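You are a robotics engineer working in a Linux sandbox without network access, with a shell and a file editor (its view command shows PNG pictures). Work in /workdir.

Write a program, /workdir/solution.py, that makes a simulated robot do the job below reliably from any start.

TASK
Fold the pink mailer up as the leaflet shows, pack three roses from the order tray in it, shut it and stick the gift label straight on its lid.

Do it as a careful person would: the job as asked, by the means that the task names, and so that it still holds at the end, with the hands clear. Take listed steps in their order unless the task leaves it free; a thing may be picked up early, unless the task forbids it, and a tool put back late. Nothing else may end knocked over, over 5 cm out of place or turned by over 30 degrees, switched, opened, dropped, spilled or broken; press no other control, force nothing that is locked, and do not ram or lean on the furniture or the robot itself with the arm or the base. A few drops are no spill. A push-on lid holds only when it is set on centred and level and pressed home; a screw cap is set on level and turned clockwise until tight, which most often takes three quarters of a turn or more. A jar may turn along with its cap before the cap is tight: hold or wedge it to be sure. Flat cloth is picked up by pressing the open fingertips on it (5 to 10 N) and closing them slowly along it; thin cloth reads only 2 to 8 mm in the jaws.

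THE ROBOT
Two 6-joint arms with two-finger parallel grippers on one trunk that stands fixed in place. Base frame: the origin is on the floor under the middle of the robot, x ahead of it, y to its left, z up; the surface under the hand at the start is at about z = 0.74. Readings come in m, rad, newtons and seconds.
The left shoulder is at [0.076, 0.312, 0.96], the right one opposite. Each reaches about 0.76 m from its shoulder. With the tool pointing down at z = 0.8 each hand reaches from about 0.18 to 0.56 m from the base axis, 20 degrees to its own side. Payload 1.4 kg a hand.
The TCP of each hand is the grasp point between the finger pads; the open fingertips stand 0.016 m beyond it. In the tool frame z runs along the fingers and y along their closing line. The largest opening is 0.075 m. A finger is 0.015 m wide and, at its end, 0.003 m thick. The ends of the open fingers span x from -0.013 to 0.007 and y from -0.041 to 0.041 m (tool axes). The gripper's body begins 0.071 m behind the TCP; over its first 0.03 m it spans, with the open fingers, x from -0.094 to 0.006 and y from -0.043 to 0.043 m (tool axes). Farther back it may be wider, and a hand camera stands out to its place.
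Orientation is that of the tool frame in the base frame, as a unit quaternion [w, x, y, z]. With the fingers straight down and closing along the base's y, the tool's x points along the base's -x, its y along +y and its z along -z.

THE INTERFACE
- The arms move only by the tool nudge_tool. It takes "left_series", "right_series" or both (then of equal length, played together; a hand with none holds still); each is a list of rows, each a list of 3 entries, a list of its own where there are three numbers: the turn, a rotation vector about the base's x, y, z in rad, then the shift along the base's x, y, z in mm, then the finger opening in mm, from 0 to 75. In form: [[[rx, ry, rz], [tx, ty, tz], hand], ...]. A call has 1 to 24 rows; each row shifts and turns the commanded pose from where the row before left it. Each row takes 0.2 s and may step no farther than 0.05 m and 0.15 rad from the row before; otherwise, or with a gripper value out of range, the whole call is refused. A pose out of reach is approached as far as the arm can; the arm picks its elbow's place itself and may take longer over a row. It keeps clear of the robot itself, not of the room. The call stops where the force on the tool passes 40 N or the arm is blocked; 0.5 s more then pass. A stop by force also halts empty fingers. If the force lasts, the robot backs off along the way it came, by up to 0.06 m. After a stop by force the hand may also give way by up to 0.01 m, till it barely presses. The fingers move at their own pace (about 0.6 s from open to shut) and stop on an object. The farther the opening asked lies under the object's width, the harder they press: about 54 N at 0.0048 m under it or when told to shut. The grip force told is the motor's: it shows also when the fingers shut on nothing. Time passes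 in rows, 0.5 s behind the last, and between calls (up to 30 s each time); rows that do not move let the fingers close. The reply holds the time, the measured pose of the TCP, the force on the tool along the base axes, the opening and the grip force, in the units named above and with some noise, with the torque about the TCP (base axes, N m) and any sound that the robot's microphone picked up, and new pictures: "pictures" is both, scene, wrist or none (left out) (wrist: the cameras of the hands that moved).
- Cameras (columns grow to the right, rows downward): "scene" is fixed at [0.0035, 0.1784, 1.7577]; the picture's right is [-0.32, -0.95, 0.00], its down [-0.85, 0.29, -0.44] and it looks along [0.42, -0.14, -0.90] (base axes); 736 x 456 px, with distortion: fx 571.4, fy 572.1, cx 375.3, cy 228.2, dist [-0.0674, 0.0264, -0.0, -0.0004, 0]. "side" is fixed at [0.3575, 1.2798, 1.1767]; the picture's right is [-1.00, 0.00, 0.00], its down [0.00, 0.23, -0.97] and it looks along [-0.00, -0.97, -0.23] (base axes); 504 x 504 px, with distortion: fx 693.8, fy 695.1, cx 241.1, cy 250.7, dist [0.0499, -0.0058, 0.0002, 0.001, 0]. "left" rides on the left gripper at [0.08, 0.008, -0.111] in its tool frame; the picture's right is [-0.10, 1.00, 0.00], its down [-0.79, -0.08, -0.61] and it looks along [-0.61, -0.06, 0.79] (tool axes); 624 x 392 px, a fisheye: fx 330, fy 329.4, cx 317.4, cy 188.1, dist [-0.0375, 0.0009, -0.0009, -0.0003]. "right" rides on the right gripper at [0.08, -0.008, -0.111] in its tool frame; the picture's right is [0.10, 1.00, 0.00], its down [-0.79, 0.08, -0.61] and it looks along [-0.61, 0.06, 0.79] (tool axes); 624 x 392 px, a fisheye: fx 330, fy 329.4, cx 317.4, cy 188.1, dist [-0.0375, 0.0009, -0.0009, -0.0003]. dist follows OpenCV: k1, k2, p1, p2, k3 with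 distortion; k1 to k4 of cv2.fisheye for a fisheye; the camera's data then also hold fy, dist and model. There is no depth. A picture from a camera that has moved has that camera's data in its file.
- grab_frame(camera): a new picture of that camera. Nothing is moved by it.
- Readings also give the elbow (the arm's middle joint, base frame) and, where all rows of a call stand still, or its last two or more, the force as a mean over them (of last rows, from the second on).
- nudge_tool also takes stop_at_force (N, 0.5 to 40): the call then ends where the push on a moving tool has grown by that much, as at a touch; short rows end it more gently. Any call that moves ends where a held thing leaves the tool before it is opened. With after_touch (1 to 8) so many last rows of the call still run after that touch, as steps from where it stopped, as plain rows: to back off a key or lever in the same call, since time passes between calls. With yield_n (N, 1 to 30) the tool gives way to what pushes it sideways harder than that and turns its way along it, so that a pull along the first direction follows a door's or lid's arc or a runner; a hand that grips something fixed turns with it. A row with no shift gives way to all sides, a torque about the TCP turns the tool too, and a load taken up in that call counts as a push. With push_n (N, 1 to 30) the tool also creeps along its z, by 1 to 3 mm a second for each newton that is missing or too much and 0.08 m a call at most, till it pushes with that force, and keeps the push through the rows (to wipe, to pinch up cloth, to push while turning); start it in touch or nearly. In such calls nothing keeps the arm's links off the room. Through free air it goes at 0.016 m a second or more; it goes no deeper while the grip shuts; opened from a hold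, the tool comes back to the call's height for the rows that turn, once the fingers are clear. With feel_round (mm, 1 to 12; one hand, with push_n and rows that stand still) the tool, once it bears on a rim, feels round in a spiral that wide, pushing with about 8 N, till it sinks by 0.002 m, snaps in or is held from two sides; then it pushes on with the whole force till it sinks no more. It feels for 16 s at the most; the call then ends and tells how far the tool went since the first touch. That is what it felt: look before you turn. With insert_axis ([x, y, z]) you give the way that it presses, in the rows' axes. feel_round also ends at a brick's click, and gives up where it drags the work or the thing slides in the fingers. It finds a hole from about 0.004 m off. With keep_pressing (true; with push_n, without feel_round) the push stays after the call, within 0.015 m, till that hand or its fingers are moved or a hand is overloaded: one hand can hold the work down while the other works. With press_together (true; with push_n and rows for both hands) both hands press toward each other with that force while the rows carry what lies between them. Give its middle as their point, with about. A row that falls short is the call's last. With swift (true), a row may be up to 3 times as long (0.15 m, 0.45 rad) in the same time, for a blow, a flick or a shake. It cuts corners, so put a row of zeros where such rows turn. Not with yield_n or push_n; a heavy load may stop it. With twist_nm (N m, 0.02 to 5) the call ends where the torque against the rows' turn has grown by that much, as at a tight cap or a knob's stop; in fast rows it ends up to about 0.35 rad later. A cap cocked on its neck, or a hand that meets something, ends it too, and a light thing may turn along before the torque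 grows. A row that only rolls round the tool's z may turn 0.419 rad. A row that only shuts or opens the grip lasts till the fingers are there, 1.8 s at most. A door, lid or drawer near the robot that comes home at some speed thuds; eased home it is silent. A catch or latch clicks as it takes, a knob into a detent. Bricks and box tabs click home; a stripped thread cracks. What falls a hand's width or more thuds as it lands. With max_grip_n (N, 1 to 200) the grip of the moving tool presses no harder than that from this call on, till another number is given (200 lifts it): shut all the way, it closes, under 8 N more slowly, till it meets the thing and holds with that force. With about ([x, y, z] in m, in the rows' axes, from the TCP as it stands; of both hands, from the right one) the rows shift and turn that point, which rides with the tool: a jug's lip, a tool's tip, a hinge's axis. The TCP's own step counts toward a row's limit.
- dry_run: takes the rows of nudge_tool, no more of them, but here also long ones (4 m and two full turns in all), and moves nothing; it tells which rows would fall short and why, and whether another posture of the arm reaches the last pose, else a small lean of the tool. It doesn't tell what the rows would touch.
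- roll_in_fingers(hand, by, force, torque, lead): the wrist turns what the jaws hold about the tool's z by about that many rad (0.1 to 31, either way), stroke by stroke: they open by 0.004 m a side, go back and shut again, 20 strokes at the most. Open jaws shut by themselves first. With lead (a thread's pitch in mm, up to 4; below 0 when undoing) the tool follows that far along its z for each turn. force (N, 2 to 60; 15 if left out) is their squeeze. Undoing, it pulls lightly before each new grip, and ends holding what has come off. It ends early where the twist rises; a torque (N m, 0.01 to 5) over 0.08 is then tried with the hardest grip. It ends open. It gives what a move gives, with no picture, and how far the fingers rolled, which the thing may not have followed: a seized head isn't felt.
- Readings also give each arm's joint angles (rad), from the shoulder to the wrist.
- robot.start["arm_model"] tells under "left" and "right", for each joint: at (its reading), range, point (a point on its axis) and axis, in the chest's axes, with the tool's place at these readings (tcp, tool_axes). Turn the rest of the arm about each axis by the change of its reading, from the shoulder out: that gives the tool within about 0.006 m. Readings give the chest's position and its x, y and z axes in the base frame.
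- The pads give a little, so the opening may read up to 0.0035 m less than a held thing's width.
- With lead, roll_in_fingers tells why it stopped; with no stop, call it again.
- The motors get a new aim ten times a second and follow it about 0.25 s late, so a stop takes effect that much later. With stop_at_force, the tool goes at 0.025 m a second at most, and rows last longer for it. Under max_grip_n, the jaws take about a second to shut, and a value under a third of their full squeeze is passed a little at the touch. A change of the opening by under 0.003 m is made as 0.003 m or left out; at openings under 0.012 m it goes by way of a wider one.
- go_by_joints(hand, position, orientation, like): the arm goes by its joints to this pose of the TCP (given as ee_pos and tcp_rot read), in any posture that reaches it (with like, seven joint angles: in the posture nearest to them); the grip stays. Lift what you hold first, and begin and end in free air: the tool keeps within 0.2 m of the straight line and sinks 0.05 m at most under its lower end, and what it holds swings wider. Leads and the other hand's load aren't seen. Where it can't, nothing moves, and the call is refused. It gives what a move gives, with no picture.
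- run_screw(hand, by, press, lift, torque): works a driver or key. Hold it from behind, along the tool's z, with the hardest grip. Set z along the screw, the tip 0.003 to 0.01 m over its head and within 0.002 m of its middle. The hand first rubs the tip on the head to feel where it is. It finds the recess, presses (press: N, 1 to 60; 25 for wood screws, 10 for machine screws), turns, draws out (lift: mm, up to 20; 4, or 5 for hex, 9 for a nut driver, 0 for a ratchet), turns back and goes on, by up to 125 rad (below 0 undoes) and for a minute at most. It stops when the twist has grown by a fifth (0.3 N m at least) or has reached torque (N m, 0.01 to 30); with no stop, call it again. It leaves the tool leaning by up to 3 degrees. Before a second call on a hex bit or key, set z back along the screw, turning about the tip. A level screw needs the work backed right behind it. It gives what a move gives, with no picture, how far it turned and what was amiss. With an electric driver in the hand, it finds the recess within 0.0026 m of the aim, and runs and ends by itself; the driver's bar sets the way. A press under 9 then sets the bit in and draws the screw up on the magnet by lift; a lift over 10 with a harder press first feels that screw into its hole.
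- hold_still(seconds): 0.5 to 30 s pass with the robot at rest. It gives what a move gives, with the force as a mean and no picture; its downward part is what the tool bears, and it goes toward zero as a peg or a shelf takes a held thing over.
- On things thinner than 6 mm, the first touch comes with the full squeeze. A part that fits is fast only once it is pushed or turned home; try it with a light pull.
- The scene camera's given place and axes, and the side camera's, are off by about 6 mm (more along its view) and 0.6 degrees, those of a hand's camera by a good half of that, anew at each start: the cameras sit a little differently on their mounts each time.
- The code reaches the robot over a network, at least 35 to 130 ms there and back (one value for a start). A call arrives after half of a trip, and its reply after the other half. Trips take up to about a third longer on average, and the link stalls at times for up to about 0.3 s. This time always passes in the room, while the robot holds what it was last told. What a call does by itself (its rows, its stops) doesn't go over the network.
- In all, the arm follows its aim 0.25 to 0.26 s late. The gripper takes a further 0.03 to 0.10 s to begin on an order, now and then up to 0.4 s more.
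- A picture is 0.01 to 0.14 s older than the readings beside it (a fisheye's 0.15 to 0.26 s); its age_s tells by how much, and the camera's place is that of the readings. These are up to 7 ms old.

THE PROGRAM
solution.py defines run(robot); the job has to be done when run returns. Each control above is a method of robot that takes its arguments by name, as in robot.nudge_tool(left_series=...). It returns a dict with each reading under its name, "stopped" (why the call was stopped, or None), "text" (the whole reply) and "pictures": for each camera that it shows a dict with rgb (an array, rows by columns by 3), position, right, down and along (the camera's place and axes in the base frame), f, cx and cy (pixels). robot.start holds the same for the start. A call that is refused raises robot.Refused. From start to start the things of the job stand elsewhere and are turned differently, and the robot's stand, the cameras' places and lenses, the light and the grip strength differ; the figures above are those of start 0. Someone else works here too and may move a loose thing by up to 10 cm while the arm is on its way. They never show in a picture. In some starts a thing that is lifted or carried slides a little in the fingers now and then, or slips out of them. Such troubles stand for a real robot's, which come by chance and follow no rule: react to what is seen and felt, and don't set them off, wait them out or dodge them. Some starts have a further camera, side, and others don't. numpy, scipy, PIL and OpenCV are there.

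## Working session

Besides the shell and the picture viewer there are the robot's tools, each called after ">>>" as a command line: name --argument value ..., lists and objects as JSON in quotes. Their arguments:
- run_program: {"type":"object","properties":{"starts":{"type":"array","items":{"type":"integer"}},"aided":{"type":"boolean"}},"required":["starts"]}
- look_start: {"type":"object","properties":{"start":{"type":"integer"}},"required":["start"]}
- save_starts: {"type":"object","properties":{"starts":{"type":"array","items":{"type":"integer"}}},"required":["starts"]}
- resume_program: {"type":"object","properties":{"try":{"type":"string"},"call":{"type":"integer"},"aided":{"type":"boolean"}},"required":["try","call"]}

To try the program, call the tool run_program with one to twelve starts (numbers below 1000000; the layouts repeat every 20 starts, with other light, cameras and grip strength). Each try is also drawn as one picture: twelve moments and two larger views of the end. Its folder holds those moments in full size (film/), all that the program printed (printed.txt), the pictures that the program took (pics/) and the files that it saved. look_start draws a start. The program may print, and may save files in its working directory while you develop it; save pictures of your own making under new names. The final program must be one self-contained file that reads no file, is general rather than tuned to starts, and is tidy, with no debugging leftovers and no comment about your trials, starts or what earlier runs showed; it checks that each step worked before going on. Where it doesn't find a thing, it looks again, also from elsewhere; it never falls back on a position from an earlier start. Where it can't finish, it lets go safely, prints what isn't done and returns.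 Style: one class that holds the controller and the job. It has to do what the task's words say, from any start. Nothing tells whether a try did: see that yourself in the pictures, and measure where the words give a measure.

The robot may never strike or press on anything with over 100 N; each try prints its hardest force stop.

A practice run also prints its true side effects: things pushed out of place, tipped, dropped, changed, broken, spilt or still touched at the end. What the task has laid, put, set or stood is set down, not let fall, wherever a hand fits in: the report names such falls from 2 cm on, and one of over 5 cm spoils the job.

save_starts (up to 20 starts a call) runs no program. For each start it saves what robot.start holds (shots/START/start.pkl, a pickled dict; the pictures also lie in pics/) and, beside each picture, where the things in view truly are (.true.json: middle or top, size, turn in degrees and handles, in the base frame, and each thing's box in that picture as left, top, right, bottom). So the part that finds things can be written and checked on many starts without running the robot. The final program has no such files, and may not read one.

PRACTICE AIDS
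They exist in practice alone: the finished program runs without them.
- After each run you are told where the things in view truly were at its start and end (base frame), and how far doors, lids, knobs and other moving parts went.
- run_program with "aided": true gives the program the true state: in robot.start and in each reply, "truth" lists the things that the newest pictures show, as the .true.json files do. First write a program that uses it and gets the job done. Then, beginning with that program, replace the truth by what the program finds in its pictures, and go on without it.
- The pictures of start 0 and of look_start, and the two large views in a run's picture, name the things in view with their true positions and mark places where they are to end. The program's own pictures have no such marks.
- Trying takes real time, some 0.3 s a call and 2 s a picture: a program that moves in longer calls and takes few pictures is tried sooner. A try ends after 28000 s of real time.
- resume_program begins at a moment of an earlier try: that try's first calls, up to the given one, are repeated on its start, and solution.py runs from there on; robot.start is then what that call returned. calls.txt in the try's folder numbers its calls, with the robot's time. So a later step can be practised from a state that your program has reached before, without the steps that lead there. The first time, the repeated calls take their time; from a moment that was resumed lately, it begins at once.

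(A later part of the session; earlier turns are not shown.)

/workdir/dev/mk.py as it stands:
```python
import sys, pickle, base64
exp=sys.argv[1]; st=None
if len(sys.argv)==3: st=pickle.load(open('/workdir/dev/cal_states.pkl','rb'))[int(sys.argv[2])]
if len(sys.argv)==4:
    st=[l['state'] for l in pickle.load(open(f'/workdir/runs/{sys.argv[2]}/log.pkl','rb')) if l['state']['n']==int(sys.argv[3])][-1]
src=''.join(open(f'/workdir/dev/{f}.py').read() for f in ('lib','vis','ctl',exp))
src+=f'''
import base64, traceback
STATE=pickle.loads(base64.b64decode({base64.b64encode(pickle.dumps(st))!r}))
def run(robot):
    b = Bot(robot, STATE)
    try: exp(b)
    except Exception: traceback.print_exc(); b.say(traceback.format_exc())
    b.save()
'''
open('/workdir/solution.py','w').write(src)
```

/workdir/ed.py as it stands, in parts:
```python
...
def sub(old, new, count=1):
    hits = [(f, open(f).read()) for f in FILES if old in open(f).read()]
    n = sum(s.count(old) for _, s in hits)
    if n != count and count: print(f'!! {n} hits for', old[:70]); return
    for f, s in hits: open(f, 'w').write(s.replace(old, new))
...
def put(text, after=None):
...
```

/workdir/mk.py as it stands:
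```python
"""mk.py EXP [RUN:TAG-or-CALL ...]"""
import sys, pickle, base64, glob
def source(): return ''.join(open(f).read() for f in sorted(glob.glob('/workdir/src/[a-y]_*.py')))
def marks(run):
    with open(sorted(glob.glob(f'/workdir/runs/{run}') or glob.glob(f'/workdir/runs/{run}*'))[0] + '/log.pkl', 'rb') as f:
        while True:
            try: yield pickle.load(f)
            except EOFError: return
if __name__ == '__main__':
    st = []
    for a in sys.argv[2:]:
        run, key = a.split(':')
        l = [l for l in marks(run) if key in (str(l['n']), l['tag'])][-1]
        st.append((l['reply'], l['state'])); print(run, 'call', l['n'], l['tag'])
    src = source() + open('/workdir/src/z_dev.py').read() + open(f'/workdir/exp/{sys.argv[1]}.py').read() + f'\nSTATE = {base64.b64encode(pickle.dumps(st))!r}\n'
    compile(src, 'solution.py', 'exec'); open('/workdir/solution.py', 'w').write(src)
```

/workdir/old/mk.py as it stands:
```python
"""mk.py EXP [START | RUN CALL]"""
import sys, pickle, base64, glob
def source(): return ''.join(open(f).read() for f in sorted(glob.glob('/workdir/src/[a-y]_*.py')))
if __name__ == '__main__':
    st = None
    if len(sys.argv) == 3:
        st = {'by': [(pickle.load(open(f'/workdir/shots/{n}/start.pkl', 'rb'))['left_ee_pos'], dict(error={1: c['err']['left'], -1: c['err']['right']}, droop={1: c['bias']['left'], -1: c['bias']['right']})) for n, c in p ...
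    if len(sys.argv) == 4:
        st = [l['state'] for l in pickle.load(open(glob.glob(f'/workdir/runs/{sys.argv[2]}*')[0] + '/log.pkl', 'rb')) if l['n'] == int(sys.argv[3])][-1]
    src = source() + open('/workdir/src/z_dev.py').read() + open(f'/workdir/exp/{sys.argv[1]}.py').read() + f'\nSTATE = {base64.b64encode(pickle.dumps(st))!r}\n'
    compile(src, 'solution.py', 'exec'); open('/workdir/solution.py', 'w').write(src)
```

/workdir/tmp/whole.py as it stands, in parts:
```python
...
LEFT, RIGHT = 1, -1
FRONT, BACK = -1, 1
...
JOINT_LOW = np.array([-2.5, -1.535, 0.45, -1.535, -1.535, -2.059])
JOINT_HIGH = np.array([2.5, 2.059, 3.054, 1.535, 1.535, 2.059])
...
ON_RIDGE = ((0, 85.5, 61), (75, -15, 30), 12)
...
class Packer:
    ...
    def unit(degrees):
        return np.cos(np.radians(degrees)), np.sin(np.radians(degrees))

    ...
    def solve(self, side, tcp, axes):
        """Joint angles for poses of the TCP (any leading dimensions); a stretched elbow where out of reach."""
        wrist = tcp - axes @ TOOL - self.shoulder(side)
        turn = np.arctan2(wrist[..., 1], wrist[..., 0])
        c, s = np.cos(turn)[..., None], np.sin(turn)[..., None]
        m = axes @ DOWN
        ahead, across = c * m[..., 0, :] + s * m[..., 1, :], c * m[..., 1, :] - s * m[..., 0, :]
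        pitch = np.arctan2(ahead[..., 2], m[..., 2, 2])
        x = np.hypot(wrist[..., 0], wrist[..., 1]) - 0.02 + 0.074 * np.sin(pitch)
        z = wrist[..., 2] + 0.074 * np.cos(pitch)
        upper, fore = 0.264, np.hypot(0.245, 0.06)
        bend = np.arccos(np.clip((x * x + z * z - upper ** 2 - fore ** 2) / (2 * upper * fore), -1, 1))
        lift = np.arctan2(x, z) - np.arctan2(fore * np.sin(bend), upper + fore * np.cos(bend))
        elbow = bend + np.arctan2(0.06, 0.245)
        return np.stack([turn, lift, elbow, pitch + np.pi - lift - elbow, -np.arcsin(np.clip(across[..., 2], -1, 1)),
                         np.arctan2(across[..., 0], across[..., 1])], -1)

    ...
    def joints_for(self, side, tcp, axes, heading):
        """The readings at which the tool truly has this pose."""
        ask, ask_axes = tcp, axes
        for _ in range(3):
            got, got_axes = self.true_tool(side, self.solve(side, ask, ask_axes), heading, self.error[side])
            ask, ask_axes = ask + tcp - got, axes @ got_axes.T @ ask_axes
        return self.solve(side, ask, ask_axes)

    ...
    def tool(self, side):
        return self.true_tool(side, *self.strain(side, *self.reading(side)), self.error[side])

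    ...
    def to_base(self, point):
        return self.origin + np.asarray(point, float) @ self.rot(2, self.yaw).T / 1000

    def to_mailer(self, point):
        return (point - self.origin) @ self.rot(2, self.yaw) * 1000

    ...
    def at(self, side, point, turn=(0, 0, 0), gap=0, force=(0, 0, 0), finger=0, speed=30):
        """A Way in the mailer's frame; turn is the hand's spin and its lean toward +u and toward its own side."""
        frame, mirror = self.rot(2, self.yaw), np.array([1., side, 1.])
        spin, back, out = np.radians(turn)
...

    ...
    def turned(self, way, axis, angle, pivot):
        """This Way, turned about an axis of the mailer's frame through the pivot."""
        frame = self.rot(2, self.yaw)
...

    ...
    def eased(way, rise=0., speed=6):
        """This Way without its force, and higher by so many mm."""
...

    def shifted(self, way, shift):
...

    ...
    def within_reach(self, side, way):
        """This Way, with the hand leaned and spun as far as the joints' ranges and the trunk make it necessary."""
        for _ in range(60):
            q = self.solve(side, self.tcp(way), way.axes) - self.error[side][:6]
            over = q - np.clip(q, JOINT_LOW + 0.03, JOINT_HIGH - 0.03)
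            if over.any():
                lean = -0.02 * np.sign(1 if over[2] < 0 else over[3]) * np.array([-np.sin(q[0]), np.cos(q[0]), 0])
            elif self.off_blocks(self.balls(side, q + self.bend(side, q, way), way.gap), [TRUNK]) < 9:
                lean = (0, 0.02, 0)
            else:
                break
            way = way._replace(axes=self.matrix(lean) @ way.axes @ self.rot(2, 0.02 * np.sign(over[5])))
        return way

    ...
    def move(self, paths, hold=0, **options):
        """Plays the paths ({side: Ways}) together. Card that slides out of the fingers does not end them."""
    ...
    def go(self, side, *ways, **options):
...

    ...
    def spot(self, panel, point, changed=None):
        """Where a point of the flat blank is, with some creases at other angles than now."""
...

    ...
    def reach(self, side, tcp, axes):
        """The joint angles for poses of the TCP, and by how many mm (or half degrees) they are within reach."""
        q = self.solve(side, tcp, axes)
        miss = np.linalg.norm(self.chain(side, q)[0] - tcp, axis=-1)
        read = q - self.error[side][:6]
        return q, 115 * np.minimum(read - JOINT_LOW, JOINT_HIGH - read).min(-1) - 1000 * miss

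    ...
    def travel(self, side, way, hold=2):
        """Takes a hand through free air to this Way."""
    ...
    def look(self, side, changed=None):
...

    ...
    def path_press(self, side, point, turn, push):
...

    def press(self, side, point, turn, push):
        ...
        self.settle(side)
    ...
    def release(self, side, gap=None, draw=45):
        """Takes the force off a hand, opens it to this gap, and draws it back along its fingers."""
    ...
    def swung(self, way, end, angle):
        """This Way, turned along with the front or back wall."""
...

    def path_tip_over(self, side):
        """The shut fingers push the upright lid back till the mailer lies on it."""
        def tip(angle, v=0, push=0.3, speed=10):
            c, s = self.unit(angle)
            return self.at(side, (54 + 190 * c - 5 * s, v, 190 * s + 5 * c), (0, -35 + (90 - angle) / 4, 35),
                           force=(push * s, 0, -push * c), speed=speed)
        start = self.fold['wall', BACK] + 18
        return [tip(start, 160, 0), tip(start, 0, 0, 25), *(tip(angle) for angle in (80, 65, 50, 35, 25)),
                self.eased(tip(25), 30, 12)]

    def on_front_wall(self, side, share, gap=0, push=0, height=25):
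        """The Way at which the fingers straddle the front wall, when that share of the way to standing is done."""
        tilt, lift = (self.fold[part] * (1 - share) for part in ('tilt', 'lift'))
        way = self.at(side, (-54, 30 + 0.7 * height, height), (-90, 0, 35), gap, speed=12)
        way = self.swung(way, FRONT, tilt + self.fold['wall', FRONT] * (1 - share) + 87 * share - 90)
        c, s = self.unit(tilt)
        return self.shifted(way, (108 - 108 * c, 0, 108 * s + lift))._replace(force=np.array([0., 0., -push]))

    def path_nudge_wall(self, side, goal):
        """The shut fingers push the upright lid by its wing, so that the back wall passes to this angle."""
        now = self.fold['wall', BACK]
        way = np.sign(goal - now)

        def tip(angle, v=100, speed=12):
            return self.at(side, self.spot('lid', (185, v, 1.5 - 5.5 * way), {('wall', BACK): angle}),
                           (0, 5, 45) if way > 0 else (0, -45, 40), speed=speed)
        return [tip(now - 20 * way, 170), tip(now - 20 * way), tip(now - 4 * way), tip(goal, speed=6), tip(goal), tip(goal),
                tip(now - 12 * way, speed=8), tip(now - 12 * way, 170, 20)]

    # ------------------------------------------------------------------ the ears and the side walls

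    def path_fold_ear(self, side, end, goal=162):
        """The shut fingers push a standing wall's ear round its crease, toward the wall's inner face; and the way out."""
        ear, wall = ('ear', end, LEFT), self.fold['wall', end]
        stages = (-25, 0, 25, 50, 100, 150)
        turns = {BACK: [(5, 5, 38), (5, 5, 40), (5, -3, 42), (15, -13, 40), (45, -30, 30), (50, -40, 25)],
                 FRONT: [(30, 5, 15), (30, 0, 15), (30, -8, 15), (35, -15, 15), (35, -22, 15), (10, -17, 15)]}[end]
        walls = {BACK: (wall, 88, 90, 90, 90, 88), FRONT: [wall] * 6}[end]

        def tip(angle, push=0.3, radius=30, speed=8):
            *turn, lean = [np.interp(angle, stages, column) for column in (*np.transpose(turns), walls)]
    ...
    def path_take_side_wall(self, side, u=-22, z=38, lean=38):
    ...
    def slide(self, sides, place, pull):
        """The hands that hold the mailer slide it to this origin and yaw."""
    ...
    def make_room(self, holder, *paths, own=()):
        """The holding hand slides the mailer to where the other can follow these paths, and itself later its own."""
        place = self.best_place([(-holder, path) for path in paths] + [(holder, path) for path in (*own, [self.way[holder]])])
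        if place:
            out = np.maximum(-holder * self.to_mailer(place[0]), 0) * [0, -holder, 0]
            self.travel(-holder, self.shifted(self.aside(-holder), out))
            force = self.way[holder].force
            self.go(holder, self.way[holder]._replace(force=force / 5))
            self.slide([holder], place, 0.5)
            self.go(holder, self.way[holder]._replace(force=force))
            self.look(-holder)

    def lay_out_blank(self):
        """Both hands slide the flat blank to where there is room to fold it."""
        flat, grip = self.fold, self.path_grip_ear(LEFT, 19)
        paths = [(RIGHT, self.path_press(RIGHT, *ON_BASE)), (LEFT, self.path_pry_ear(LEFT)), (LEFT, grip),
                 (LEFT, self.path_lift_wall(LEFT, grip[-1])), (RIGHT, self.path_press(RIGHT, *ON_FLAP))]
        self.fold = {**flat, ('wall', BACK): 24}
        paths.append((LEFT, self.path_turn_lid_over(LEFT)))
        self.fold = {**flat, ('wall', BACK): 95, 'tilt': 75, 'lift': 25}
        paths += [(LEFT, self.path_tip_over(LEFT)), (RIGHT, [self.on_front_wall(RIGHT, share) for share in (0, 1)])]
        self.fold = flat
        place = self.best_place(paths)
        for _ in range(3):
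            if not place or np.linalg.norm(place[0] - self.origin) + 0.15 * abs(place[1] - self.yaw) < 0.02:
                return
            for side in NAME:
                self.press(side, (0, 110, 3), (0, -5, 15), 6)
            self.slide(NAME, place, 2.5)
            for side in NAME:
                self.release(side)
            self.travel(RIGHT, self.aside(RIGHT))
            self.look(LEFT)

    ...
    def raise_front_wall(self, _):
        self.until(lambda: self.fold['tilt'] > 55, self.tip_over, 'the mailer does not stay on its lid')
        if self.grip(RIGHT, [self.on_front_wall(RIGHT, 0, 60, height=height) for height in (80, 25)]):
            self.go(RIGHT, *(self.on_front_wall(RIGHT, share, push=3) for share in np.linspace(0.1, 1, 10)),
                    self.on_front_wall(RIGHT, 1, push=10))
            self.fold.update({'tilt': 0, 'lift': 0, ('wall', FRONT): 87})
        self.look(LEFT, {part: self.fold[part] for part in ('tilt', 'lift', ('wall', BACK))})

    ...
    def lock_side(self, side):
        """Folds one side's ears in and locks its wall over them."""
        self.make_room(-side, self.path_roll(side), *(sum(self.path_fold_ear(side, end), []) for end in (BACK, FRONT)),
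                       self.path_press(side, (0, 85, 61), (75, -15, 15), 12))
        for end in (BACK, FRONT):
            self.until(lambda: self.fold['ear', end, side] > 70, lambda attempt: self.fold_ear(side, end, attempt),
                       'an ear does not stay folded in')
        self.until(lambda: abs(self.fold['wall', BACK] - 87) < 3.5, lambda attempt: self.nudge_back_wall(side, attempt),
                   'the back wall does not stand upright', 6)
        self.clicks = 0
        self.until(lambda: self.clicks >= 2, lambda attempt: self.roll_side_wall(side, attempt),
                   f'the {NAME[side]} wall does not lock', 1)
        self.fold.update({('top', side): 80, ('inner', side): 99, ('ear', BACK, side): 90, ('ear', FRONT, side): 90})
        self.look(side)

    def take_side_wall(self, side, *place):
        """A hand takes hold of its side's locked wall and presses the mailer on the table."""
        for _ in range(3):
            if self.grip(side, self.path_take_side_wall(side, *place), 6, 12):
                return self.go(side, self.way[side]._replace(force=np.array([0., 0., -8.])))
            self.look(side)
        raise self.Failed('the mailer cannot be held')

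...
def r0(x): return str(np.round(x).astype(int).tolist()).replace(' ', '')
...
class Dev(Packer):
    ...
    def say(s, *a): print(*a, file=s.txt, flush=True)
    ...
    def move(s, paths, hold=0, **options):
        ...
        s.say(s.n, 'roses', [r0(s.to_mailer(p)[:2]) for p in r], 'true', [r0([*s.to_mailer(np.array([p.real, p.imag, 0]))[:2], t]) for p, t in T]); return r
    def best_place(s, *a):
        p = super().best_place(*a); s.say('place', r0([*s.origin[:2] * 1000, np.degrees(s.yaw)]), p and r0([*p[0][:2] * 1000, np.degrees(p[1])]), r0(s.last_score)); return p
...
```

```bash
cd /workdir && cat > tmp/e.py <<'E'
from ed import *
sub("(2 * upper * fore), -1, 1))", "(2 * upper * fore), -1, 0.974))")
sub("q = self.solve(side, self.tcp(way), way.axes) - self.error[side][:6]", "q = self.joints_for(side, self.tcp(way), way.axes, 0)")
sub("np.minimum(read - JOINT_LOW, JOINT_HIGH - read)", "np.minimum((read - JOINT_LOW) * [1, 1, 0.45, 1, 1, 1], JOINT_HIGH - read)")
put('''
    def path_tip_over(self, side):
        """The shut fingers push the upright lid back till the mailer lies on it."""
        def tip(angle, v=0, push=0.3, speed=10):
            (c, s), radius = self.unit(angle), np.interp(angle, (20, 80), (155, 185))
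            return self.at(side, (54 + radius * c - 5 * s, v, radius * s + 5 * c), (-80, -30 + (90 - angle) / 5, 35),
                           force=(push * s, 0, -push * c), speed=speed)
        start = self.fold['wall', BACK] + 18
        return [tip(start, 160, 0), tip(start, 0, 0, 25), *(tip(angle) for angle in (80, 65, 50, 35, 25, 18, 18, 18)),
                self.eased(tip(18), 50, 12)]

    def on_front_wall(self, side, share, gap=0, height=25):
        """The Way at which the fingers straddle the front wall, when that share of the way to standing is done.

        The tipped mailer first rocks forward as a whole, so that the crease then bends the right way.
        """
        tilt, lift = (self.fold[part] * (1 - share) for part in ('tilt', 'lift'))
        wall, push = np.interp(tilt, (5, 55), (87, self.fold['wall', FRONT])), np.interp(tilt, (45, 70), (3, 0))
        way = self.swung(self.at(side, (-54, 30 + 0.7 * height, height), (-90, 0, 35), gap, speed=12), FRONT, tilt + wall - 90)
        c, s = self.unit(tilt)
        return self.shifted(way, (108 - 108 * c, 0, 108 * s + lift))._replace(force=np.array([0., 0., -push]))

    def path_roll(self, side):
        """The fingers raise a side flap, from below while it is flat, and roll it over; they straddle it and close."""
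        def pad(v, z, out, gap, force=(0, 0), speed=6, finger=-1):
            return self.at(side, (-12, v, z), (0, -33, out), gap, (0, *force), finger, speed)

        def on_flap(angles, radius, out, gap, push, inward=0.):
            fold = {(part, LEFT): angle for part, angle in zip(('outer', 'top', 'inner'), angles)}
            _, v, z = self.spot(('inner', LEFT), (0, 152.1 + radius, -3), fold)
            c, s = self.unit(sum(angles))
            return pad(v, z, out, gap, (-push * s - inward, push * c))
        if self.fold['outer', side] < 25:
            start = np.array([15, 0, 0])
            path = [pad(226, 70, 30, 0, speed=30), pad(220, 8, 30, 0, speed=12), pad(199, 8, 30, 0, (-1, 0)),
                    pad(198, 22, 30, 0, (-1.5, 0.5))]
            path += [on_flap(start + share * ([80, 35, 10] - start), 42, 30 - 15 * share, 0, 1, 1.5 - 1.5 * share)
                     for share in np.linspace(.15, 1, 6)]
            path += [on_flap(angles, 37, out, 56, 3, 1) for angles, out in
                     (((88, 35, 12), 13), ((90, 40, 20), 11), ((90, 45, 30), 8), ((90, 50, 40), 5))]
        else:
            path = [pad(v, z, out, 72, (-push, 0), 8, 1) for v, z, out, push in
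                    ((160, 70, 45, 0), (140, 22, 45, 0), (112, 30, 40, 1), (92, 45, 25, 2))]
        path += [pad(50, 45, 0, 56, (0, -5), 5), pad(52, 28, 0, 56, (2, -3), 5)]
        return path + [pad(85 - gap / 2, 30, 0, gap, (0, -1), 5) for gap in (46, 38, 30, 22, 14)]

    def tip_up(self, side):
        """The holding hand tips the mailer till this side's flap is off the table; gives how far its edge has moved."""
        hold, (tcp, axes), edge = self.way[-side], self.tool(-side), (0, 207 * side, 0)
        in_hand = (self.to_base(edge) - tcp) @ axes
        for angle in (7, 11, 15):
            self.go(-side, self.turned(hold._replace(force=0.2 * hold.force, speed=4), 0, angle * side, (0, -88 * side, 0)))
            tcp, axes = self.tool(-side)
            moved = self.to_mailer(tcp + axes @ in_hand) - edge
            self.last_score = moved
            if moved[2] > 25:
                break
        return moved * [1, 1, 0]

    def roll_side_wall(self, side, _):
        """Rolls the side wall over the ears; lightly pinched, its inner leaf is then drawn down into its slots."""
        hold, path = self.way[-side]._replace(speed=4), self.path_roll(side)
        self.travel(side, path[0])
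        if self.fold['outer', side] < 25:
            moved = self.tip_up(side)
            self.go(side, *(self.shifted(way, moved) for way in path[1:3]))
            self.move({side: [self.shifted(path[3], moved)], -side: [hold]})
            self.origin, path = self.origin + (self.to_base(self.tip(-side)) - hold.point) * [1, 1, 0], None
        self.go(side, *path or self.path_roll(side)[4:], hold=2)
        self.go(side, self.way[side]._replace(gap=0, finger=0, point=self.to_base((-12, 85 * side, 30))), hold=8, max_grip_n=6)
        self.go(side, self.at(side, (-12, 85, 14), (0, -33, 0), 0, (0, 0, -14), speed=3), hold=2)
        self.go(side, *self.path_take_side_wall(side, -12, 20, 33)[1:], hold=3, max_grip_n=200)
        self.release(side, draw=70)
        self.look(side, {('outer', side): 90, ('top', side): 78, ('inner', side): 101})
        if self.clicks < 2 and self.fold['outer', side] > 80:
            self.press(side, *ON_RIDGE)
            self.release(side, draw=30)
''')
put('''
    def hold_down(self, side, push=9):
        """A hand that holds a wall presses the mailer on the table just where it is, with no strain sideways."""
        self.offset[side] = np.zeros(3)
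        self.go(side, self.way[side]._replace(point=self.to_base(self.tip(side)), force=np.array([0., 0., -push])))
''', 'grip')
sub('''            self.go(RIGHT, *(self.on_front_wall(RIGHT, share, push=3) for share in np.linspace(0.1, 1, 10)),
                    self.on_front_wall(RIGHT, 1, push=10))
''', '''            path = [self.on_front_wall(RIGHT, share) for share in np.linspace(0.1, 1, 10)]
            self.go(RIGHT, *path, path[-1]._replace(force=3 * path[-1].force))
            self.hold_down(RIGHT)
''')
sub('''            force = self.way[holder].force
            self.go(holder, self.way[holder]._replace(force=force / 5))
            self.slide([holder], place, 0.5)
            self.go(holder, self.way[holder]._replace(force=force))
''', '''            self.hold_down(holder, 2)
            self.slide([holder], place, 0.5)
            self.hold_down(holder)
''')
sub("return self.go(side, self.way[side]._replace(force=np.array([0., 0., -8.])))", "return self.hold_down(side)")
sub("wall does not lock', 1)", "wall does not lock')")
sub("self.path_press(side, (0, 85, 61), (75, -15, 15), 12))", "self.path_press(side, *ON_RIDGE))")
sub("for share in (0, 1)])]", "for share in (0, 0.3, 1)])]")
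sub("    def best_place(s, *a):", """    def tip_up(s, side):
        r = super().tip_up(side); s.say('   edge', r0(s.last_score)); return r
    def best_place(s, *a):""")
E
./py tmp/e.py; python3 mk.py y2 && T=100000 python3 dry.py 12 | grep -E "=====|EXC|tight|place|end t"
```

```text
===== calibrate 103 123.6000000000009
place [448,-6,-30] [411,7,6] [94984,22]
place [436,10,6] [429,7,7] [121,2]
place [406,-14,7] None [0,0]
place [406,-14,7] [405,-15,0] [1448,4]
===== fold_mailer 339 505.79999999998586
place [367,7,0] [384,5,11] [324,8]
===== pack_roses 410 613.4000000000052
place [384,5,11] [383,11,1] [1047,6]
place [383,11,1] [398,10,-5] [255,5]
place [398,10,-5] [386,-4,3] [875,7]
place [386,-4,3] [367,-86,-13] [1266,27]
place [367,-86,-13] None [260,187]
===== shut_mailer 582 868.8000000000528
===== stick_label 612 933.4000000000651
end t 933.4000000000651 cpu 29
```

```bash
cd /workdir && cat > tmp/e.py <<'E'
from ed import *
sub('''        hold, path = self.way[-side]._replace(speed=4), self.path_roll(side)
        self.travel(side, path[0])
        if self.fold['outer', side] < 25:
            moved = self.tip_up(side)
''', '''        path = self.path_roll(side)
        self.travel(side, path[0])
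        if self.fold['outer', side] < 25:
            hold, held_at, moved = self.way[-side]._replace(speed=4), self.tip(-side), self.tip_up(side)
''')
sub('''            self.origin, path = self.origin + (self.to_base(self.tip(-side)) - hold.point) * [1, 1, 0], None
        self.go(side, *path or self.path_roll(side)[4:], hold=2)
        self.go(side, self.way[side]._replace(gap=0, finger=0, point=self.to_base((-12, 85 * side, 30))), hold=8, max_grip_n=6)
''', '''            self.origin = self.to_base((self.tip(-side) - held_at) * [1, 1, 0])
            path = self.path_roll(side)[4:]
        self.go(side, *path, hold=2)
        self.go(side, self.at(side, (-12, 85, 30), (0, -33, 0)), hold=8, max_grip_n=6)
''')
E
./py tmp/e.py; python3 mk.py y2
```

```text
(no output)
```

>>> run_program --starts '[5,12,18,9]' --aided true

```text
start 5: the program ran to its end; ended at 1192 s after 624 calls; force stops 0; side effects: none; picture: runs/076_start5/film.png
truly, at the start (base frame, m): pink mailer middle [0.375, -0.074, 0.741], turned -93.0 degrees; rose middle [0.431, 0.299, 0.769], turned -173.0 degrees; pink mailer inside top [0.379, -0.075, 0.743], turned -93.0 degrees; rose middle [0.396, 0.232, 0.769], turned 117.0 degrees; rose middle [0.507, 0.288, 0.769], turned -103.0 degrees; gift label middle [0.42, -0.405, 0.815], turned -66.0 degrees; pink mailer front wall middle [0.293, -0.07, 0.741], turned to -0.0 degrees (shut 90.0, open 0.0); pink mailer right front ear middle [0.288, -0.178, 0.741], turned to -0.0 degrees (shut 90.0, open 0.0); pink mailer right outer wall middle [0.369, -0.191, 0.741], turned to 0.0 degrees (shut 90.0, open 0.0); pink mailer right wall top middle [0.367, -0.223, 0.741], turned to -0.0 degrees (shut 90.0, open 0.0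); pink mailer right inner wall middle [0.365, -0.254, 0.741], turned to -0.0 degrees (shut 90.0, open 0.0); pink mailer back wall middle [0.458, -0.079, 0.741], turned to -0.0 degrees (shut 90.0, open 0.0); pink mailer right back ear middle [0.45, -0.187, 0.741], turned to 0.0 degrees (shut 90.0, open 0.0); pink mailer left front ear middle [0.3, 0.038, 0.741], turned to -0.0 degrees (shut 90.0, open 0.0); pink mailer left outer wall middle [0.381, 0.043, 0.741], turned to 0.0 degrees (shut 90.0, open 0.0); pink mailer left wall top middle [0.383, 0.074, 0.741], turned to -0.0 degrees (shut 90.0, open 0.0)
truly, at the end (base frame, m): pink mailer middle [0.38, -0.04, 0.741], turned -101.0 degrees; rose middle [0.41, -0.043, 0.768], turned -105.0 degrees; pink mailer inside top [0.384, -0.04, 0.743], turned -101.0 degrees; rose middle [0.359, -0.085, 0.768], turned 15.0 degrees; rose middle [0.378, -0.005, 0.768], turned 44.0 degrees; gift label middle [0.378, -0.054, 0.798], turned -98.0 degrees; pink mailer lid middle [0.381, -0.04, 0.796], turned to 91.5 degrees (shut 90.0, open 0.0); pink mailer left wall top middle [0.397, 0.044, 0.799], turned to 83.2 degrees (shut 90.0, open 0.0); pink mailer back wall middle [0.433, -0.05, 0.77], turned to 91.0 degrees (shut 90.0, open 0.0); pink mailer left lid wing middle [0.395, 0.031, 0.776], turned to 102.2 degrees (shut 90.0, open 0.0); pink mailer right wall top middle [0.364, -0.123, 0.799], turned to 81.1 degrees (shut 90.0, open 0.0); pink mailer left inner wall middle [0.396, 0.04, 0.771], turned to 96.1 degrees (shut 90.0, open 0.0); pink mailer left back ear middle [0.426, 0.038, 0.768], turned to 89.5 degrees (shut 90.0, open 0.0); pink mailer tuck flap middle [0.33, -0.03, 0.769], turned to 88.0 degrees (shut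 90.0, open 0.0); pink mailer left outer wall middle [0.397, 0.047, 0.77], turned to 89.6 degrees (shut 90.0, open 0.0); pink mailer front wall middle [0.327, -0.029, 0.77], turned to 89.4 degrees (shut 90.0, open 0.0)
truly, parts that move: pink mailer front wall turns from 90 (shut) to 0 (open) degrees: -0 at the start, -0 to 89.6 on the way, 89.4 at the end; pink mailer right front ear turns from 90 (shut) to 0 (open) degrees: -0 at the start, -0 to 165.4 on the way, 89.5 at the end; pink mailer right outer wall turns from 90 (shut) to 0 (open) degrees: 0 at the start, -0.1 to 90.4 on the way, 89.6 at the end; pink mailer right wall top turns from 90 (shut) to 0 (open) degrees: -0 at the start, -0 to 98.3 on the way, 81.1 at the end; pink mailer right inner wall turns from 90 (shut) to 0 (open) degrees: -0 at the start, -0 to 107.5 on the way, 98.1 at the end; pink mailer back wall turns from 90 (shut) to 0 (open) degrees: -0 at the start, -0 to 160.6 on the way, 91 at the end; pink mailer right back ear turns from 90 (shut) to 0 (open) degrees: 0 at the start, -72 to 144.5 on the way, 89.5 at the end; pink mailer left front ear turns from 90 (shut) to 0 (open) degrees: -0 at the start, -0 to 165.6 on the way, 89.7 at the end

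start 12: the program ran to its end; ended at 621 s after 342 calls; force stops 1, the hardest at 40 N; side effects: gift mailer right side is still touched; gift mailer right inner is still touched; gift mailer left side is still touched; gift mailer left inner is still touched; picture: runs/076_start12/film.png
truly, at the start (base frame, m): pink mailer middle [0.456, 0.0, 0.741], turned -122.0 degrees; rose middle [0.553, 0.367, 0.769], turned 53.0 degrees; pink mailer inside top [0.459, -0.002, 0.743], turned -122.0 degrees; rose middle [0.652, 0.292, 0.769], turned -167.0 degrees; rose middle [0.629, 0.365, 0.769], turned 123.0 degrees; gift label middle [0.543, -0.332, 0.815], turned -106.0 degrees; pink mailer right inner wall middle [0.361, -0.153, 0.741], turned to -0.0 degrees (shut 90.0, open 0.0); label feeder middle [0.587, -0.344, 0.777], turned -106.0 degrees; pink mailer right wall top middle [0.377, -0.126, 0.741], turned to -0.0 degrees (shut 90.0, open 0.0); pink mailer right back ear middle [0.467, -0.135, 0.741], turned to 0.0 degrees (shut 90.0, open 0.0); pink mailer right outer wall middle [0.394, -0.099, 0.741], turned to 0.0 degrees (shut 90.0, open 0.0); pink mailer right lid wing middle [0.544, -0.169, 0.741], turned to 0.0 degrees (shut 90.0, open 0.0); pink mailer right front ear middle [0.33, -0.049, 0.741], turned to -0.0 degrees (shut 90.0, open 0.0)
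truly, at the end (base frame, m): pink mailer middle [0.437, 0.034, 0.742], turned -95.0 degrees; rose middle [0.553, 0.367, 0.769], turned 53.0 degrees; pink mailer inside top [0.441, 0.033, 0.743], turned -95.0 degrees; rose middle [0.652, 0.292, 0.769], turned -167.0 degrees; rose middle [0.629, 0.365, 0.769], turned 123.0 degrees; gift label middle [0.543, -0.332, 0.815], turned -106.0 degrees; pink mailer right front ear middle [0.397, -0.048, 0.771], turned to 89.9 degrees (shut 90.0, open 0.0); pink mailer left front ear middle [0.412, 0.121, 0.771], turned to 89.9 degrees (shut 90.0, open 0.0); pink mailer left inner wall middle [0.445, 0.115, 0.771], turned to 98.5 degrees (shut 90.0, open 0.0); pink mailer left outer wall middle [0.445, 0.122, 0.77], turned to 90.4 degrees (shut 90.0, open 0.0); pink mailer left wall top middle [0.445, 0.118, 0.799], turned to 82.0 degrees (shut 90.0, open 0.0); pink mailer right outer wall middle [0.429, -0.054, 0.771], turned to 90.4 degrees (shut 90.0, open 0.0); pink mailer right inner wall middle [0.43, -0.048, 0.773], turned to 110.9 degrees (shut 90.0, open 0.0); pink mailer right wall top middle [0.43, -0.05, 0.8], turned to 69.1 degrees (shut 90.0, open 0.0); pink mailer left back ear middle [0.476, 0.116, 0.769], turned to 89.9 degrees (shut 90.0, open 0.0); pink mailer right back ear middle [0.461, -0.054, 0.77], turned to 89.8 degrees (shut 90.0, open 0.0)
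truly, parts that move: pink mailer right inner wall turns from 90 (shut) to 0 (open) degrees: -0 at the start, -0 to 110.9 on the way, 110.9 at the end; pink mailer right wall top turns from 90 (shut) to 0 (open) degrees: -0 at the start, -0 to 98.2 on the way, 69.1 at the end; pink mailer right back ear turns from 90 (shut) to 0 (open) degrees: 0 at the start, -67.7 to 151 on the way, 89.8 at the end; pink mailer right outer wall turns from 90 (shut) to 0 (open) degrees: 0 at the start, -0.1 to 90.4 on the way, 90.4 at the end; pink mailer right lid wing turns from 90 (shut) to 0 (open) degrees: 0 at the start, 0 to 0.1 on the way, 0.1 at the end; pink mailer right front ear turns from 90 (shut) to 0 (open) degrees: -0 at the start, -0 to 166.6 on the way, 89.9 at the end; pink mailer left wall top turns from 90 (shut) to 0 (open) degrees: -0 at the start, -0 to 98.3 on the way, 82 at the end; pink mailer left inner wall turns from 90 (shut) to 0 (open) degrees: -0 at the start, -0 to 100.9 on the way, 98.5 at the end

start 18: the program ran to its end; ended at 720 s after 395 calls; force stops 0; side effects: gift mailer left side is still touched; gift mailer left inner is still touched; picture: runs/076_start18/film.png
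truly, at the start (base frame, m): pink mailer middle [0.405, -0.107, 0.741], turned -96.0 degrees; rose middle [0.407, 0.222, 0.769], turned 110.0 degrees; pink mailer inside top [0.409, -0.107, 0.743], turned -96.0 degrees; rose middle [0.451, 0.285, 0.769], turned 180.0 degrees; rose middle [0.524, 0.264, 0.769], turned -110.0 degrees; gift label middle [0.505, -0.383, 0.815], turned -83.0 degrees; pink mailer right front ear middle [0.312, -0.206, 0.741], turned to -0.0 degrees (shut 90.0, open 0.0); pink mailer right outer wall middle [0.392, -0.223, 0.741], turned to 0.0 degrees (shut 90.0, open 0.0); pink mailer front wall middle [0.323, -0.098, 0.741], turned to -0.0 degrees (shut 90.0, open 0.0); pink mailer right wall top middle [0.389, -0.255, 0.741], turned to -0.0 degrees (shut 90.0, open 0.0); pink mailer left front ear middle [0.335, 0.01, 0.741], turned to -0.0 degrees (shut 90.0, open 0.0); pink mailer right inner wall middle [0.385, -0.286, 0.741], turned to -0.0 degrees (shut 90.0, open 0.0); pink mailer left inner wall middle [0.424, 0.072, 0.741], turned to -0.0 degrees (shut 90.0, open 0.0); pink mailer right back ear middle [0.474, -0.223, 0.741], turned to 0.0 degrees (shut 90.0, open 0.0); pink mailer left wall top middle [0.42, 0.041, 0.741], turned to -0.0 degrees (shut 90.0, open 0.0); pink mailer back wall middle [0.487, -0.116, 0.741], turned to -0.0 degrees (shut 90.0, open 0.0)
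truly, at the end (base frame, m): pink mailer middle [0.362, -0.096, 0.743], turned -84.0 degrees; rose middle [0.406, 0.227, 0.769], turned 108.0 degrees; pink mailer inside top [0.366, -0.095, 0.744], turned -84.0 degrees; rose middle [0.451, 0.289, 0.769], turned 178.0 degrees; rose middle [0.524, 0.267, 0.769], turned -112.0 degrees; gift label middle [0.505, -0.383, 0.815], turned -83.0 degrees; pink mailer left front ear middle [0.321, -0.014, 0.77], turned to 89.4 degrees (shut 90.0, open 0.0); pink mailer left inner wall middle [0.353, -0.014, 0.771], turned to 94.4 degrees (shut 90.0, open 0.0); pink mailer left outer wall middle [0.353, -0.007, 0.77], turned to 89.6 degrees (shut 90.0, open 0.0); pink mailer left wall top middle [0.353, -0.01, 0.799], turned to 86.1 degrees (shut 90.0, open 0.0); pink mailer left back ear middle [0.384, -0.007, 0.769], turned to 89.5 degrees (shut 90.0, open 0.0); pink mailer front wall middle [0.306, -0.101, 0.771], turned to 85.7 degrees (shut 90.0, open 0.0); pink mailer left lid wing middle [0.408, 0.009, 0.851], turned to 0.1 degrees (shut 90.0, open 0.0); pink mailer back wall middle [0.416, -0.09, 0.771], turned to 88.8 degrees (shut 90.0, open 0.0); pink mailer lid middle [0.418, -0.088, 0.852], turned to -0.1 degrees (shut 90.0, open 0.0); pink mailer right inner wall middle [0.373, -0.206, 0.819], turned to 56.0 degrees (shut 90.0, open 0.0)
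truly, parts that move: pink mailer right front ear turns from 90 (shut) to 0 (open) degrees: -0 at the start, -0 to 166.6 on the way, 87.7 at the end; pink mailer right outer wall turns from 90 (shut) to 0 (open) degrees: 0 at the start, -0.1 to 90.5 on the way, 76.9 at the end; pink mailer front wall turns from 90 (shut) to 0 (open) degrees: -0 at the start, -0 to 87.1 on the way, 85.7 at the end; pink mailer right wall top turns from 90 (shut) to 0 (open) degrees: -0 at the start, -2.8 to 98.1 on the way, 13.2 at the end; pink mailer left front ear turns from 90 (shut) to 0 (open) degrees: -0 at the start, -2.5 to 166.6 on the way, 89.4 at the end; pink mailer right inner wall turns from 90 (shut) to 0 (open) degrees: -0 at the start, -0 to 120.8 on the way, 56 at the end; pink mailer left inner wall turns from 90 (shut) to 0 (open) degrees: -0 at the start, -0 to 103.2 on the way, 94.4 at the end; pink mailer right back ear turns from 90 (shut) to 0 (open) degrees: 0 at the start, -76.8 to 150.1 on the way, 88.2 at the end

start 9: the program ran to its end; ended at 1173 s after 625 calls; force stops 0; side effects: gift mailer left side is still touched; gift mailer left inner is still touched; picture: runs/076_start9/film.png
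truly, at the start (base frame, m): pink mailer middle [0.29, -0.06, 0.741], turned -62.0 degrees; rose middle [0.375, 0.263, 0.769], turned -44.0 degrees; pink mailer inside top [0.293, -0.058, 0.743], turned -62.0 degrees; rose middle [0.336, 0.328, 0.769], turned 26.0 degrees; rose middle [0.449, 0.277, 0.769], turned -114.0 degrees; gift label middle [0.401, -0.432, 0.815], turned -65.0 degrees; pink mailer right outer wall middle [0.345, -0.163, 0.741], turned to 0.0 degrees (shut 90.0, open 0.0); pink mailer back wall middle [0.363, -0.021, 0.741], turned to -0.0 degrees (shut 90.0, open 0.0); pink mailer right back ear middle [0.412, -0.117, 0.741], turned to 0.0 degrees (shut 90.0, open 0.0); pink mailer right wall top middle [0.36, -0.191, 0.741], turned to -0.0 degrees (shut 90.0, open 0.0); pink mailer front wall middle [0.217, -0.099, 0.741], turned to -0.0 degrees (shut 90.0, open 0.0); pink mailer right front ear middle [0.269, -0.194, 0.741], turned to -0.0 degrees (shut 90.0, open 0.0); pink mailer right inner wall middle [0.375, -0.219, 0.741], turned to -0.0 degrees (shut 90.0, open 0.0); pink mailer lid middle [0.434, 0.017, 0.741], turned to -0.0 degrees (shut 90.0, open 0.0); pink mailer right lid wing middle [0.481, -0.069, 0.741], turned to 0.0 degrees (shut 90.0, open 0.0); pink mailer left back ear middle [0.31, 0.074, 0.741], turned to 0.0 degrees (shut 90.0, open 0.0)
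truly, at the end (base frame, m): pink mailer middle [0.392, -0.019, 0.741], turned -90.0 degrees; rose middle [0.422, -0.02, 0.768], turned -125.0 degrees; pink mailer inside top [0.396, -0.019, 0.743], turned -90.0 degrees; rose middle [0.384, -0.069, 0.768], turned -154.0 degrees; rose middle [0.383, 0.011, 0.768], turned -13.0 degrees; gift label middle [0.401, -0.432, 0.815], turned -65.0 degrees; pink mailer left front ear middle [0.363, 0.066, 0.769], turned to 89.6 degrees (shut 90.0, open 0.0); pink mailer left wall top middle [0.393, 0.066, 0.799], turned to 82.5 degrees (shut 90.0, open 0.0); pink mailer left inner wall middle [0.393, 0.063, 0.771], turned to 98.0 degrees (shut 90.0, open 0.0); pink mailer left outer wall middle [0.393, 0.069, 0.77], turned to 90.0 degrees (shut 90.0, open 0.0); pink mailer left back ear middle [0.424, 0.066, 0.769], turned to 89.5 degrees (shut 90.0, open 0.0); pink mailer front wall middle [0.338, -0.019, 0.77], turned to 89.6 degrees (shut 90.0, open 0.0); pink mailer left lid wing middle [0.437, 0.054, 0.854], turned to 100.8 degrees (shut 90.0, open 0.0); pink mailer back wall middle [0.447, -0.02, 0.77], turned to 89.1 degrees (shut 90.0, open 0.0); pink mailer lid middle [0.456, -0.02, 0.85], turned to -9.2 degrees (shut 90.0, open 0.0); pink mailer right lid wing middle [0.437, -0.105, 0.854], turned to 66.2 degrees (shut 90.0, open 0.0)
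truly, parts that move: pink mailer right outer wall turns from 90 (shut) to 0 (open) degrees: 0 at the start, -0.1 to 90.4 on the way, 90.4 at the end; pink mailer back wall turns from 90 (shut) to 0 (open) degrees: -0 at the start, -0 to 160.8 on the way, 89.1 at the end; pink mailer right back ear turns from 90 (shut) to 0 (open) degrees: 0 at the start, -72.9 to 145 on the way, 89.5 at the end; pink mailer right wall top turns from 90 (shut) to 0 (open) degrees: -0 at the start, -0 to 98.1 on the way, 82.1 at the end; pink mailer front wall turns from 90 (shut) to 0 (open) degrees: -0 at the start, -0 to 89.6 on the way, 89.6 at the end; pink mailer right front ear turns from 90 (shut) to 0 (open) degrees: -0 at the start, -0 to 166 on the way, 89.5 at the end; pink mailer right inner wall turns from 90 (shut) to 0 (open) degrees: -0 at the start, -0 to 107.3 on the way, 97.1 at the end; pink mailer lid turns from 90 (shut) to 0 (open) degrees: -0 at the start, -21.4 to 10.6 on the way, -9.2 at the end
```

```bash
cd /workdir && for r in 5 12 18; do echo == $r; grep -E "roll_side|edge|!!|EXC|tight|tip_up" runs/076_start$r/log.txt | sed 's/roll_side_wall/roll/; s/; the commanded.*//' | cut -c1-170 | head -34; done
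```

```text
== 5
248 tip_up r [-55,-57,28] d=[-5,0,0] F=[-1,2,7] g=2.2 box=[1,-1,0] lift=5 row=3 rwt=2 tilt=5
   edge [1,-1,36]
249 roll l [-9,200,7] d=[1,2,-1] F=[-2,3,3] g=0.0 box=[2,-2,0] fw=87 lift=6
250 roll l [-10,194,22] d=[1,-3,0] F=[0,2,-3] g=0.0 box=[1,-3,0] fw=88 lift=0 liw=6 low=13 lwt=7 row=1 rwt=1 tilt=0
250 roll r [-55,-58,23] d=[-5,-4,-1] F=[-3,-4,5] g=2.2 
   !! 253 ['stopped in row 9 (left hand): the held thing left the tool
254 roll l [-15,81,26] d=[-3,3,-4] F=[0,0,-1] g=14.1 box=[1,0,0] bw=86 l=1 lbe=90 lfe=90 liw=101 low=90 lwt=78
   !! 255 ['heard: click, click']
255 roll l [-16,87,27] d=[-4,2,-3] F=[1,1,-1] g=9.0 box=[1,1,0] bw=88 l=0 liw=100 lwt=80
256 roll l [-19,84,23] d=[-7,-1,9] F=[-5,1,21] g=9.0 
257 roll l [-12,85,20] d=[0,0,0] F=[3,-3,-2] g=25.0 box=[1,2,0] bw=90 l=-2 liw=97 lwt=82
264 LOOK roll 
313 tip_up l [-4,88,28] d=[-1,2,-1] F=[0,-2,1] g=8.7 box=[0,1,0] lift=4 tilt=6
   edge [2,3,34]
314 roll r [-11,-199,8] d=[-1,-3,0] F=[2,-4,0] g=0.0 box=[1,4,0]
315 roll r [-13,-194,22] d=[-3,0,0] F=[0,-2,-4] g=0.0 box=[2,4,0] lift=0 riw=6 row=12 rwt=7 tilt=0
315 roll l [-4,87,27] d=[-1,5,-2] F=[-1,4,9] g=8.7 
   !! 318 ['stopped in row 10 (right hand): the held thing left the tool
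319 roll r [-16,-79,28] d=[-4,-1,-2] F=[-2,-3,1] g=13.6 box=[2,1,1] bw=86 fw=86 lwt=83 rbe=89 rfe=89 riw=105 row=90 rwt=71
320 roll r [-17,-86,28] d=[-5,-1,-2] F=[-2,-3,0] g=8.7 box=[2,0,1] bw=88 rbe=90 rfe=90 riw=108 rwt=73
321 roll r [-18,-86,23] d=[-6,-1,9] F=[-8,-1,26] g=8.8 riw=102 rwt=78
   !! 322 ['heard: click, click']
322 roll r [-11,-84,21] d=[1,1,1] F=[3,1,-2] g=25.2 box=[1,0,0] bw=90 fw=90 riw=98 rwt=81
329 LOOK roll 
== 12
267 tip_up r [-57,-54,27] d=[-1,0,-2] F=[2,2,2] g=2.3 box=[-1,0,0] fw=86 lift=4 row=3 rwt=2 tilt=5
   edge [1,-3,28]
268 roll l [-9,199,6] d=[3,2,-2] F=[1,2,3] g=0.0 box=[1,-3,0] lift=5 low=0
269 roll l [-8,193,24] d=[3,-3,2] F=[0,3,-3] g=0.0 box=[0,-4,0] fw=88 lift=0 liw=6 low=12 lwt=7 row=1 rwt=1 tilt=0
269 roll r [-56,-54,22] d=[-1,-4,-2] F=[-2,-5,10] g=2.3 
   !! 272 ['stopped in row 10 (left hand): the held thing left the tool
273 roll l [-15,79,28] d=[-3,1,-2] F=[-3,3,1] g=14.3 box=[-1,0,-1] bw=87 l=2 lbe=90 lfe=90 liw=100 low=90 lwt=79
   !! 274 ['heard: click, click']
274 roll l [-15,86,28] d=[-3,1,-2] F=[-2,2,0] g=9.3 box=[-1,1,-1] lwt=80
275 roll l [-17,84,11] d=[-5,-1,-3] F=[2,0,16] g=9.3 bw=88 fw=87 liw=99 lwt=81
276 roll l [-12,85,22] d=[0,0,2] F=[0,1,-3] g=25.6 box=[-2,2,0] bw=86 l=4 lfe=89 liw=98 lwt=82
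283 LOOK roll 
334 tip_up l [-7,87,29] d=[-1,3,-1] F=[3,-1,0] g=8.6 box=[1,0,1] lift=3 tilt=6
   edge [2,1,31]
335 roll r [-6,-201,7] d=[4,-3,-1] F=[-3,-4,2] g=0.0 box=[1,2,1] liw=99 row=0
336 roll r [-5,-196,21] d=[5,1,-1] F=[-1,-1,-4] g=0.0 box=[2,2,1] lift=0 liw=98 riw=6 row=12 rwt=7 tilt=0
336 roll l [-6,85,29] d=[-1,5,0] F=[-6,4,11] g=8.7 
   !! 339 ['stopped in row 10 (right hand): the held thing left the tool
340 roll r [-18,-76,26] d=[-6,2,-4] F=[0,-2,-3] g=13.9 box=[3,0,1] bw=89 fw=85 l=0 rbe=89 rfe=90 riw=100 row=89 rwt=73
341 roll r [-17,-84,28] d=[-5,1,-2] F=[-1,-2,-1] g=13.9 box=[2,0,1] bw=87 fw=87 tilt=1
   !! 342 ['stopped in row 8 (right hand): the force on the tool passed its limit at 40 N (the readings are from after the stop)
EXC Failed('the arm met something') ['fold_mailer:1351', 'lock_side:1326', 'until:892', '<lambda>:1326', 'roll:1308', 'go:419', 'move:1575', 'move:414']
== 18
277 tip_up r [-54,-56,31] d=[-1,-5,-2] F=[1,1,2] g=2.0 box=[2,-8,-1] fw=87 lift=4 row=3 rwt=2 tilt=5
   edge [5,-8,27]
278 roll l [-5,193,8] d=[3,3,0] F=[-2,5,3] g=0.0 box=[3,-10,-2] lift=5 low=0
279 roll l [-4,188,23] d=[4,-2,1] F=[-1,2,-3] g=0.0 lift=0 liw=7 low=12 lwt=8 row=1 rwt=1 tilt=0
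279 roll r [-54,-56,26] d=[-1,-9,-2] F=[-4,-7,11] g=2.2 
   !! 282 ['stopped in row 10 (left hand): the held thing left the tool
283 roll l [-16,78,27] d=[-4,0,-3] F=[2,-1,-2] g=12.7 box=[2,1,-2] bw=87 l=1 lbe=90 lfe=90 liw=103 low=90 lwt=71
284 roll l [-16,85,26] d=[-4,0,-4] F=[1,-1,0] g=12.5 l=0
   !! 285 ['heard: click, click']
285 roll l [-20,87,4] d=[-8,2,-10] F=[-2,-1,12] g=9.2 box=[2,2,-1] bw=88 liw=99 lwt=81
286 roll l [-11,87,18] d=[1,2,-2] F=[2,-3,-2] g=25.0 box=[1,4,0] lfe=89 liw=98
293 LOOK roll 
344 tip_up l [-8,87,27] d=[3,2,0] F=[1,-3,1] g=8.5 lift=6 tilt=6
   edge [3,2,37]
345 roll r [-11,-199,7] d=[-1,-2,-1] F=[1,-4,-2] g=0.0 box=[1,2,1] lift=5
346 roll r [-13,-194,19] d=[-4,2,-3] F=[1,0,-3] g=0.0 fw=87 lift=0 lwt=83 riw=6 row=13 rwt=7 tilt=2
346 roll l [-8,85,26] d=[2,4,0] F=[-1,5,10] g=8.8 
   !! 349 ['stopped in row 9 (right hand): the held thing left the tool
350 roll r [-19,-78,27] d=[-7,0,-3] F=[0,-1,1] g=12.3 box=[3,-1,2] fw=88 l=-2 rbe=90 rfe=90 riw=104 row=90 rwt=71 tilt=1
351 roll r [-18,-84,27] d=[-6,1,-3] F=[1,0,0] g=12.3 bw=86
352 roll r [-17,-87,8] d=[-5,-2,-6] F=[-1,0,9] g=9.0 bw=88 fw=86 riw=110 rwt=70 tilt=0
353 roll r [-11,-85,22] d=[1,0,2] F=[3,1,-2] g=25.5 box=[0,-1,0] bw=89 fw=87 riw=109
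360 LOOK roll 
   !! 368 ['stopped in row 14 (right hand): the held thing left the tool
   !! 369 ['stopped in row 1 (right hand): the held thing left the tool
370 roll r [-14,-76,30] d=[-2,2,0] F=[-3,-1,2] g=13.8 box=[2,-1,1] fw=88 riw=117 rwt=54
371 roll r [-13,-85,30] d=[-1,0,0] F=[-4,-1,2] g=8.5 box=[2,0,1] riw=121 rwt=59
372 roll r [-14,-86,24] d=[-2,-1,10] F=[-9,-1,28] g=8.5 riw=119 rwt=61
373 roll r [-14,-78,20] d=[-2,7,0] F=[2,1,-1] g=25.5 box=[0,-1,0] bw=87 fw=85 rbe=89 rfe=89 riw=109 row=89 rwt=52
380 LOOK roll 
   !! 382 ['stopped in row 24 (right hand): the held thing left the tool
383 roll r [-21,-51,33] d=[-9,27,3] F=[-1,3,5] g=57.0 box=[-1,-1,0] bw=89 fw=87 rbe=88 rfe=92 riw=109 row=71 rwt=10
384 roll r [-20,-79,33] d=[-8,6,3] F=[0,3,2] g=57.8 riw=105 rwt=14
   !! 385 ['stopped in row 6 (right hand): the held thing left the tool
```

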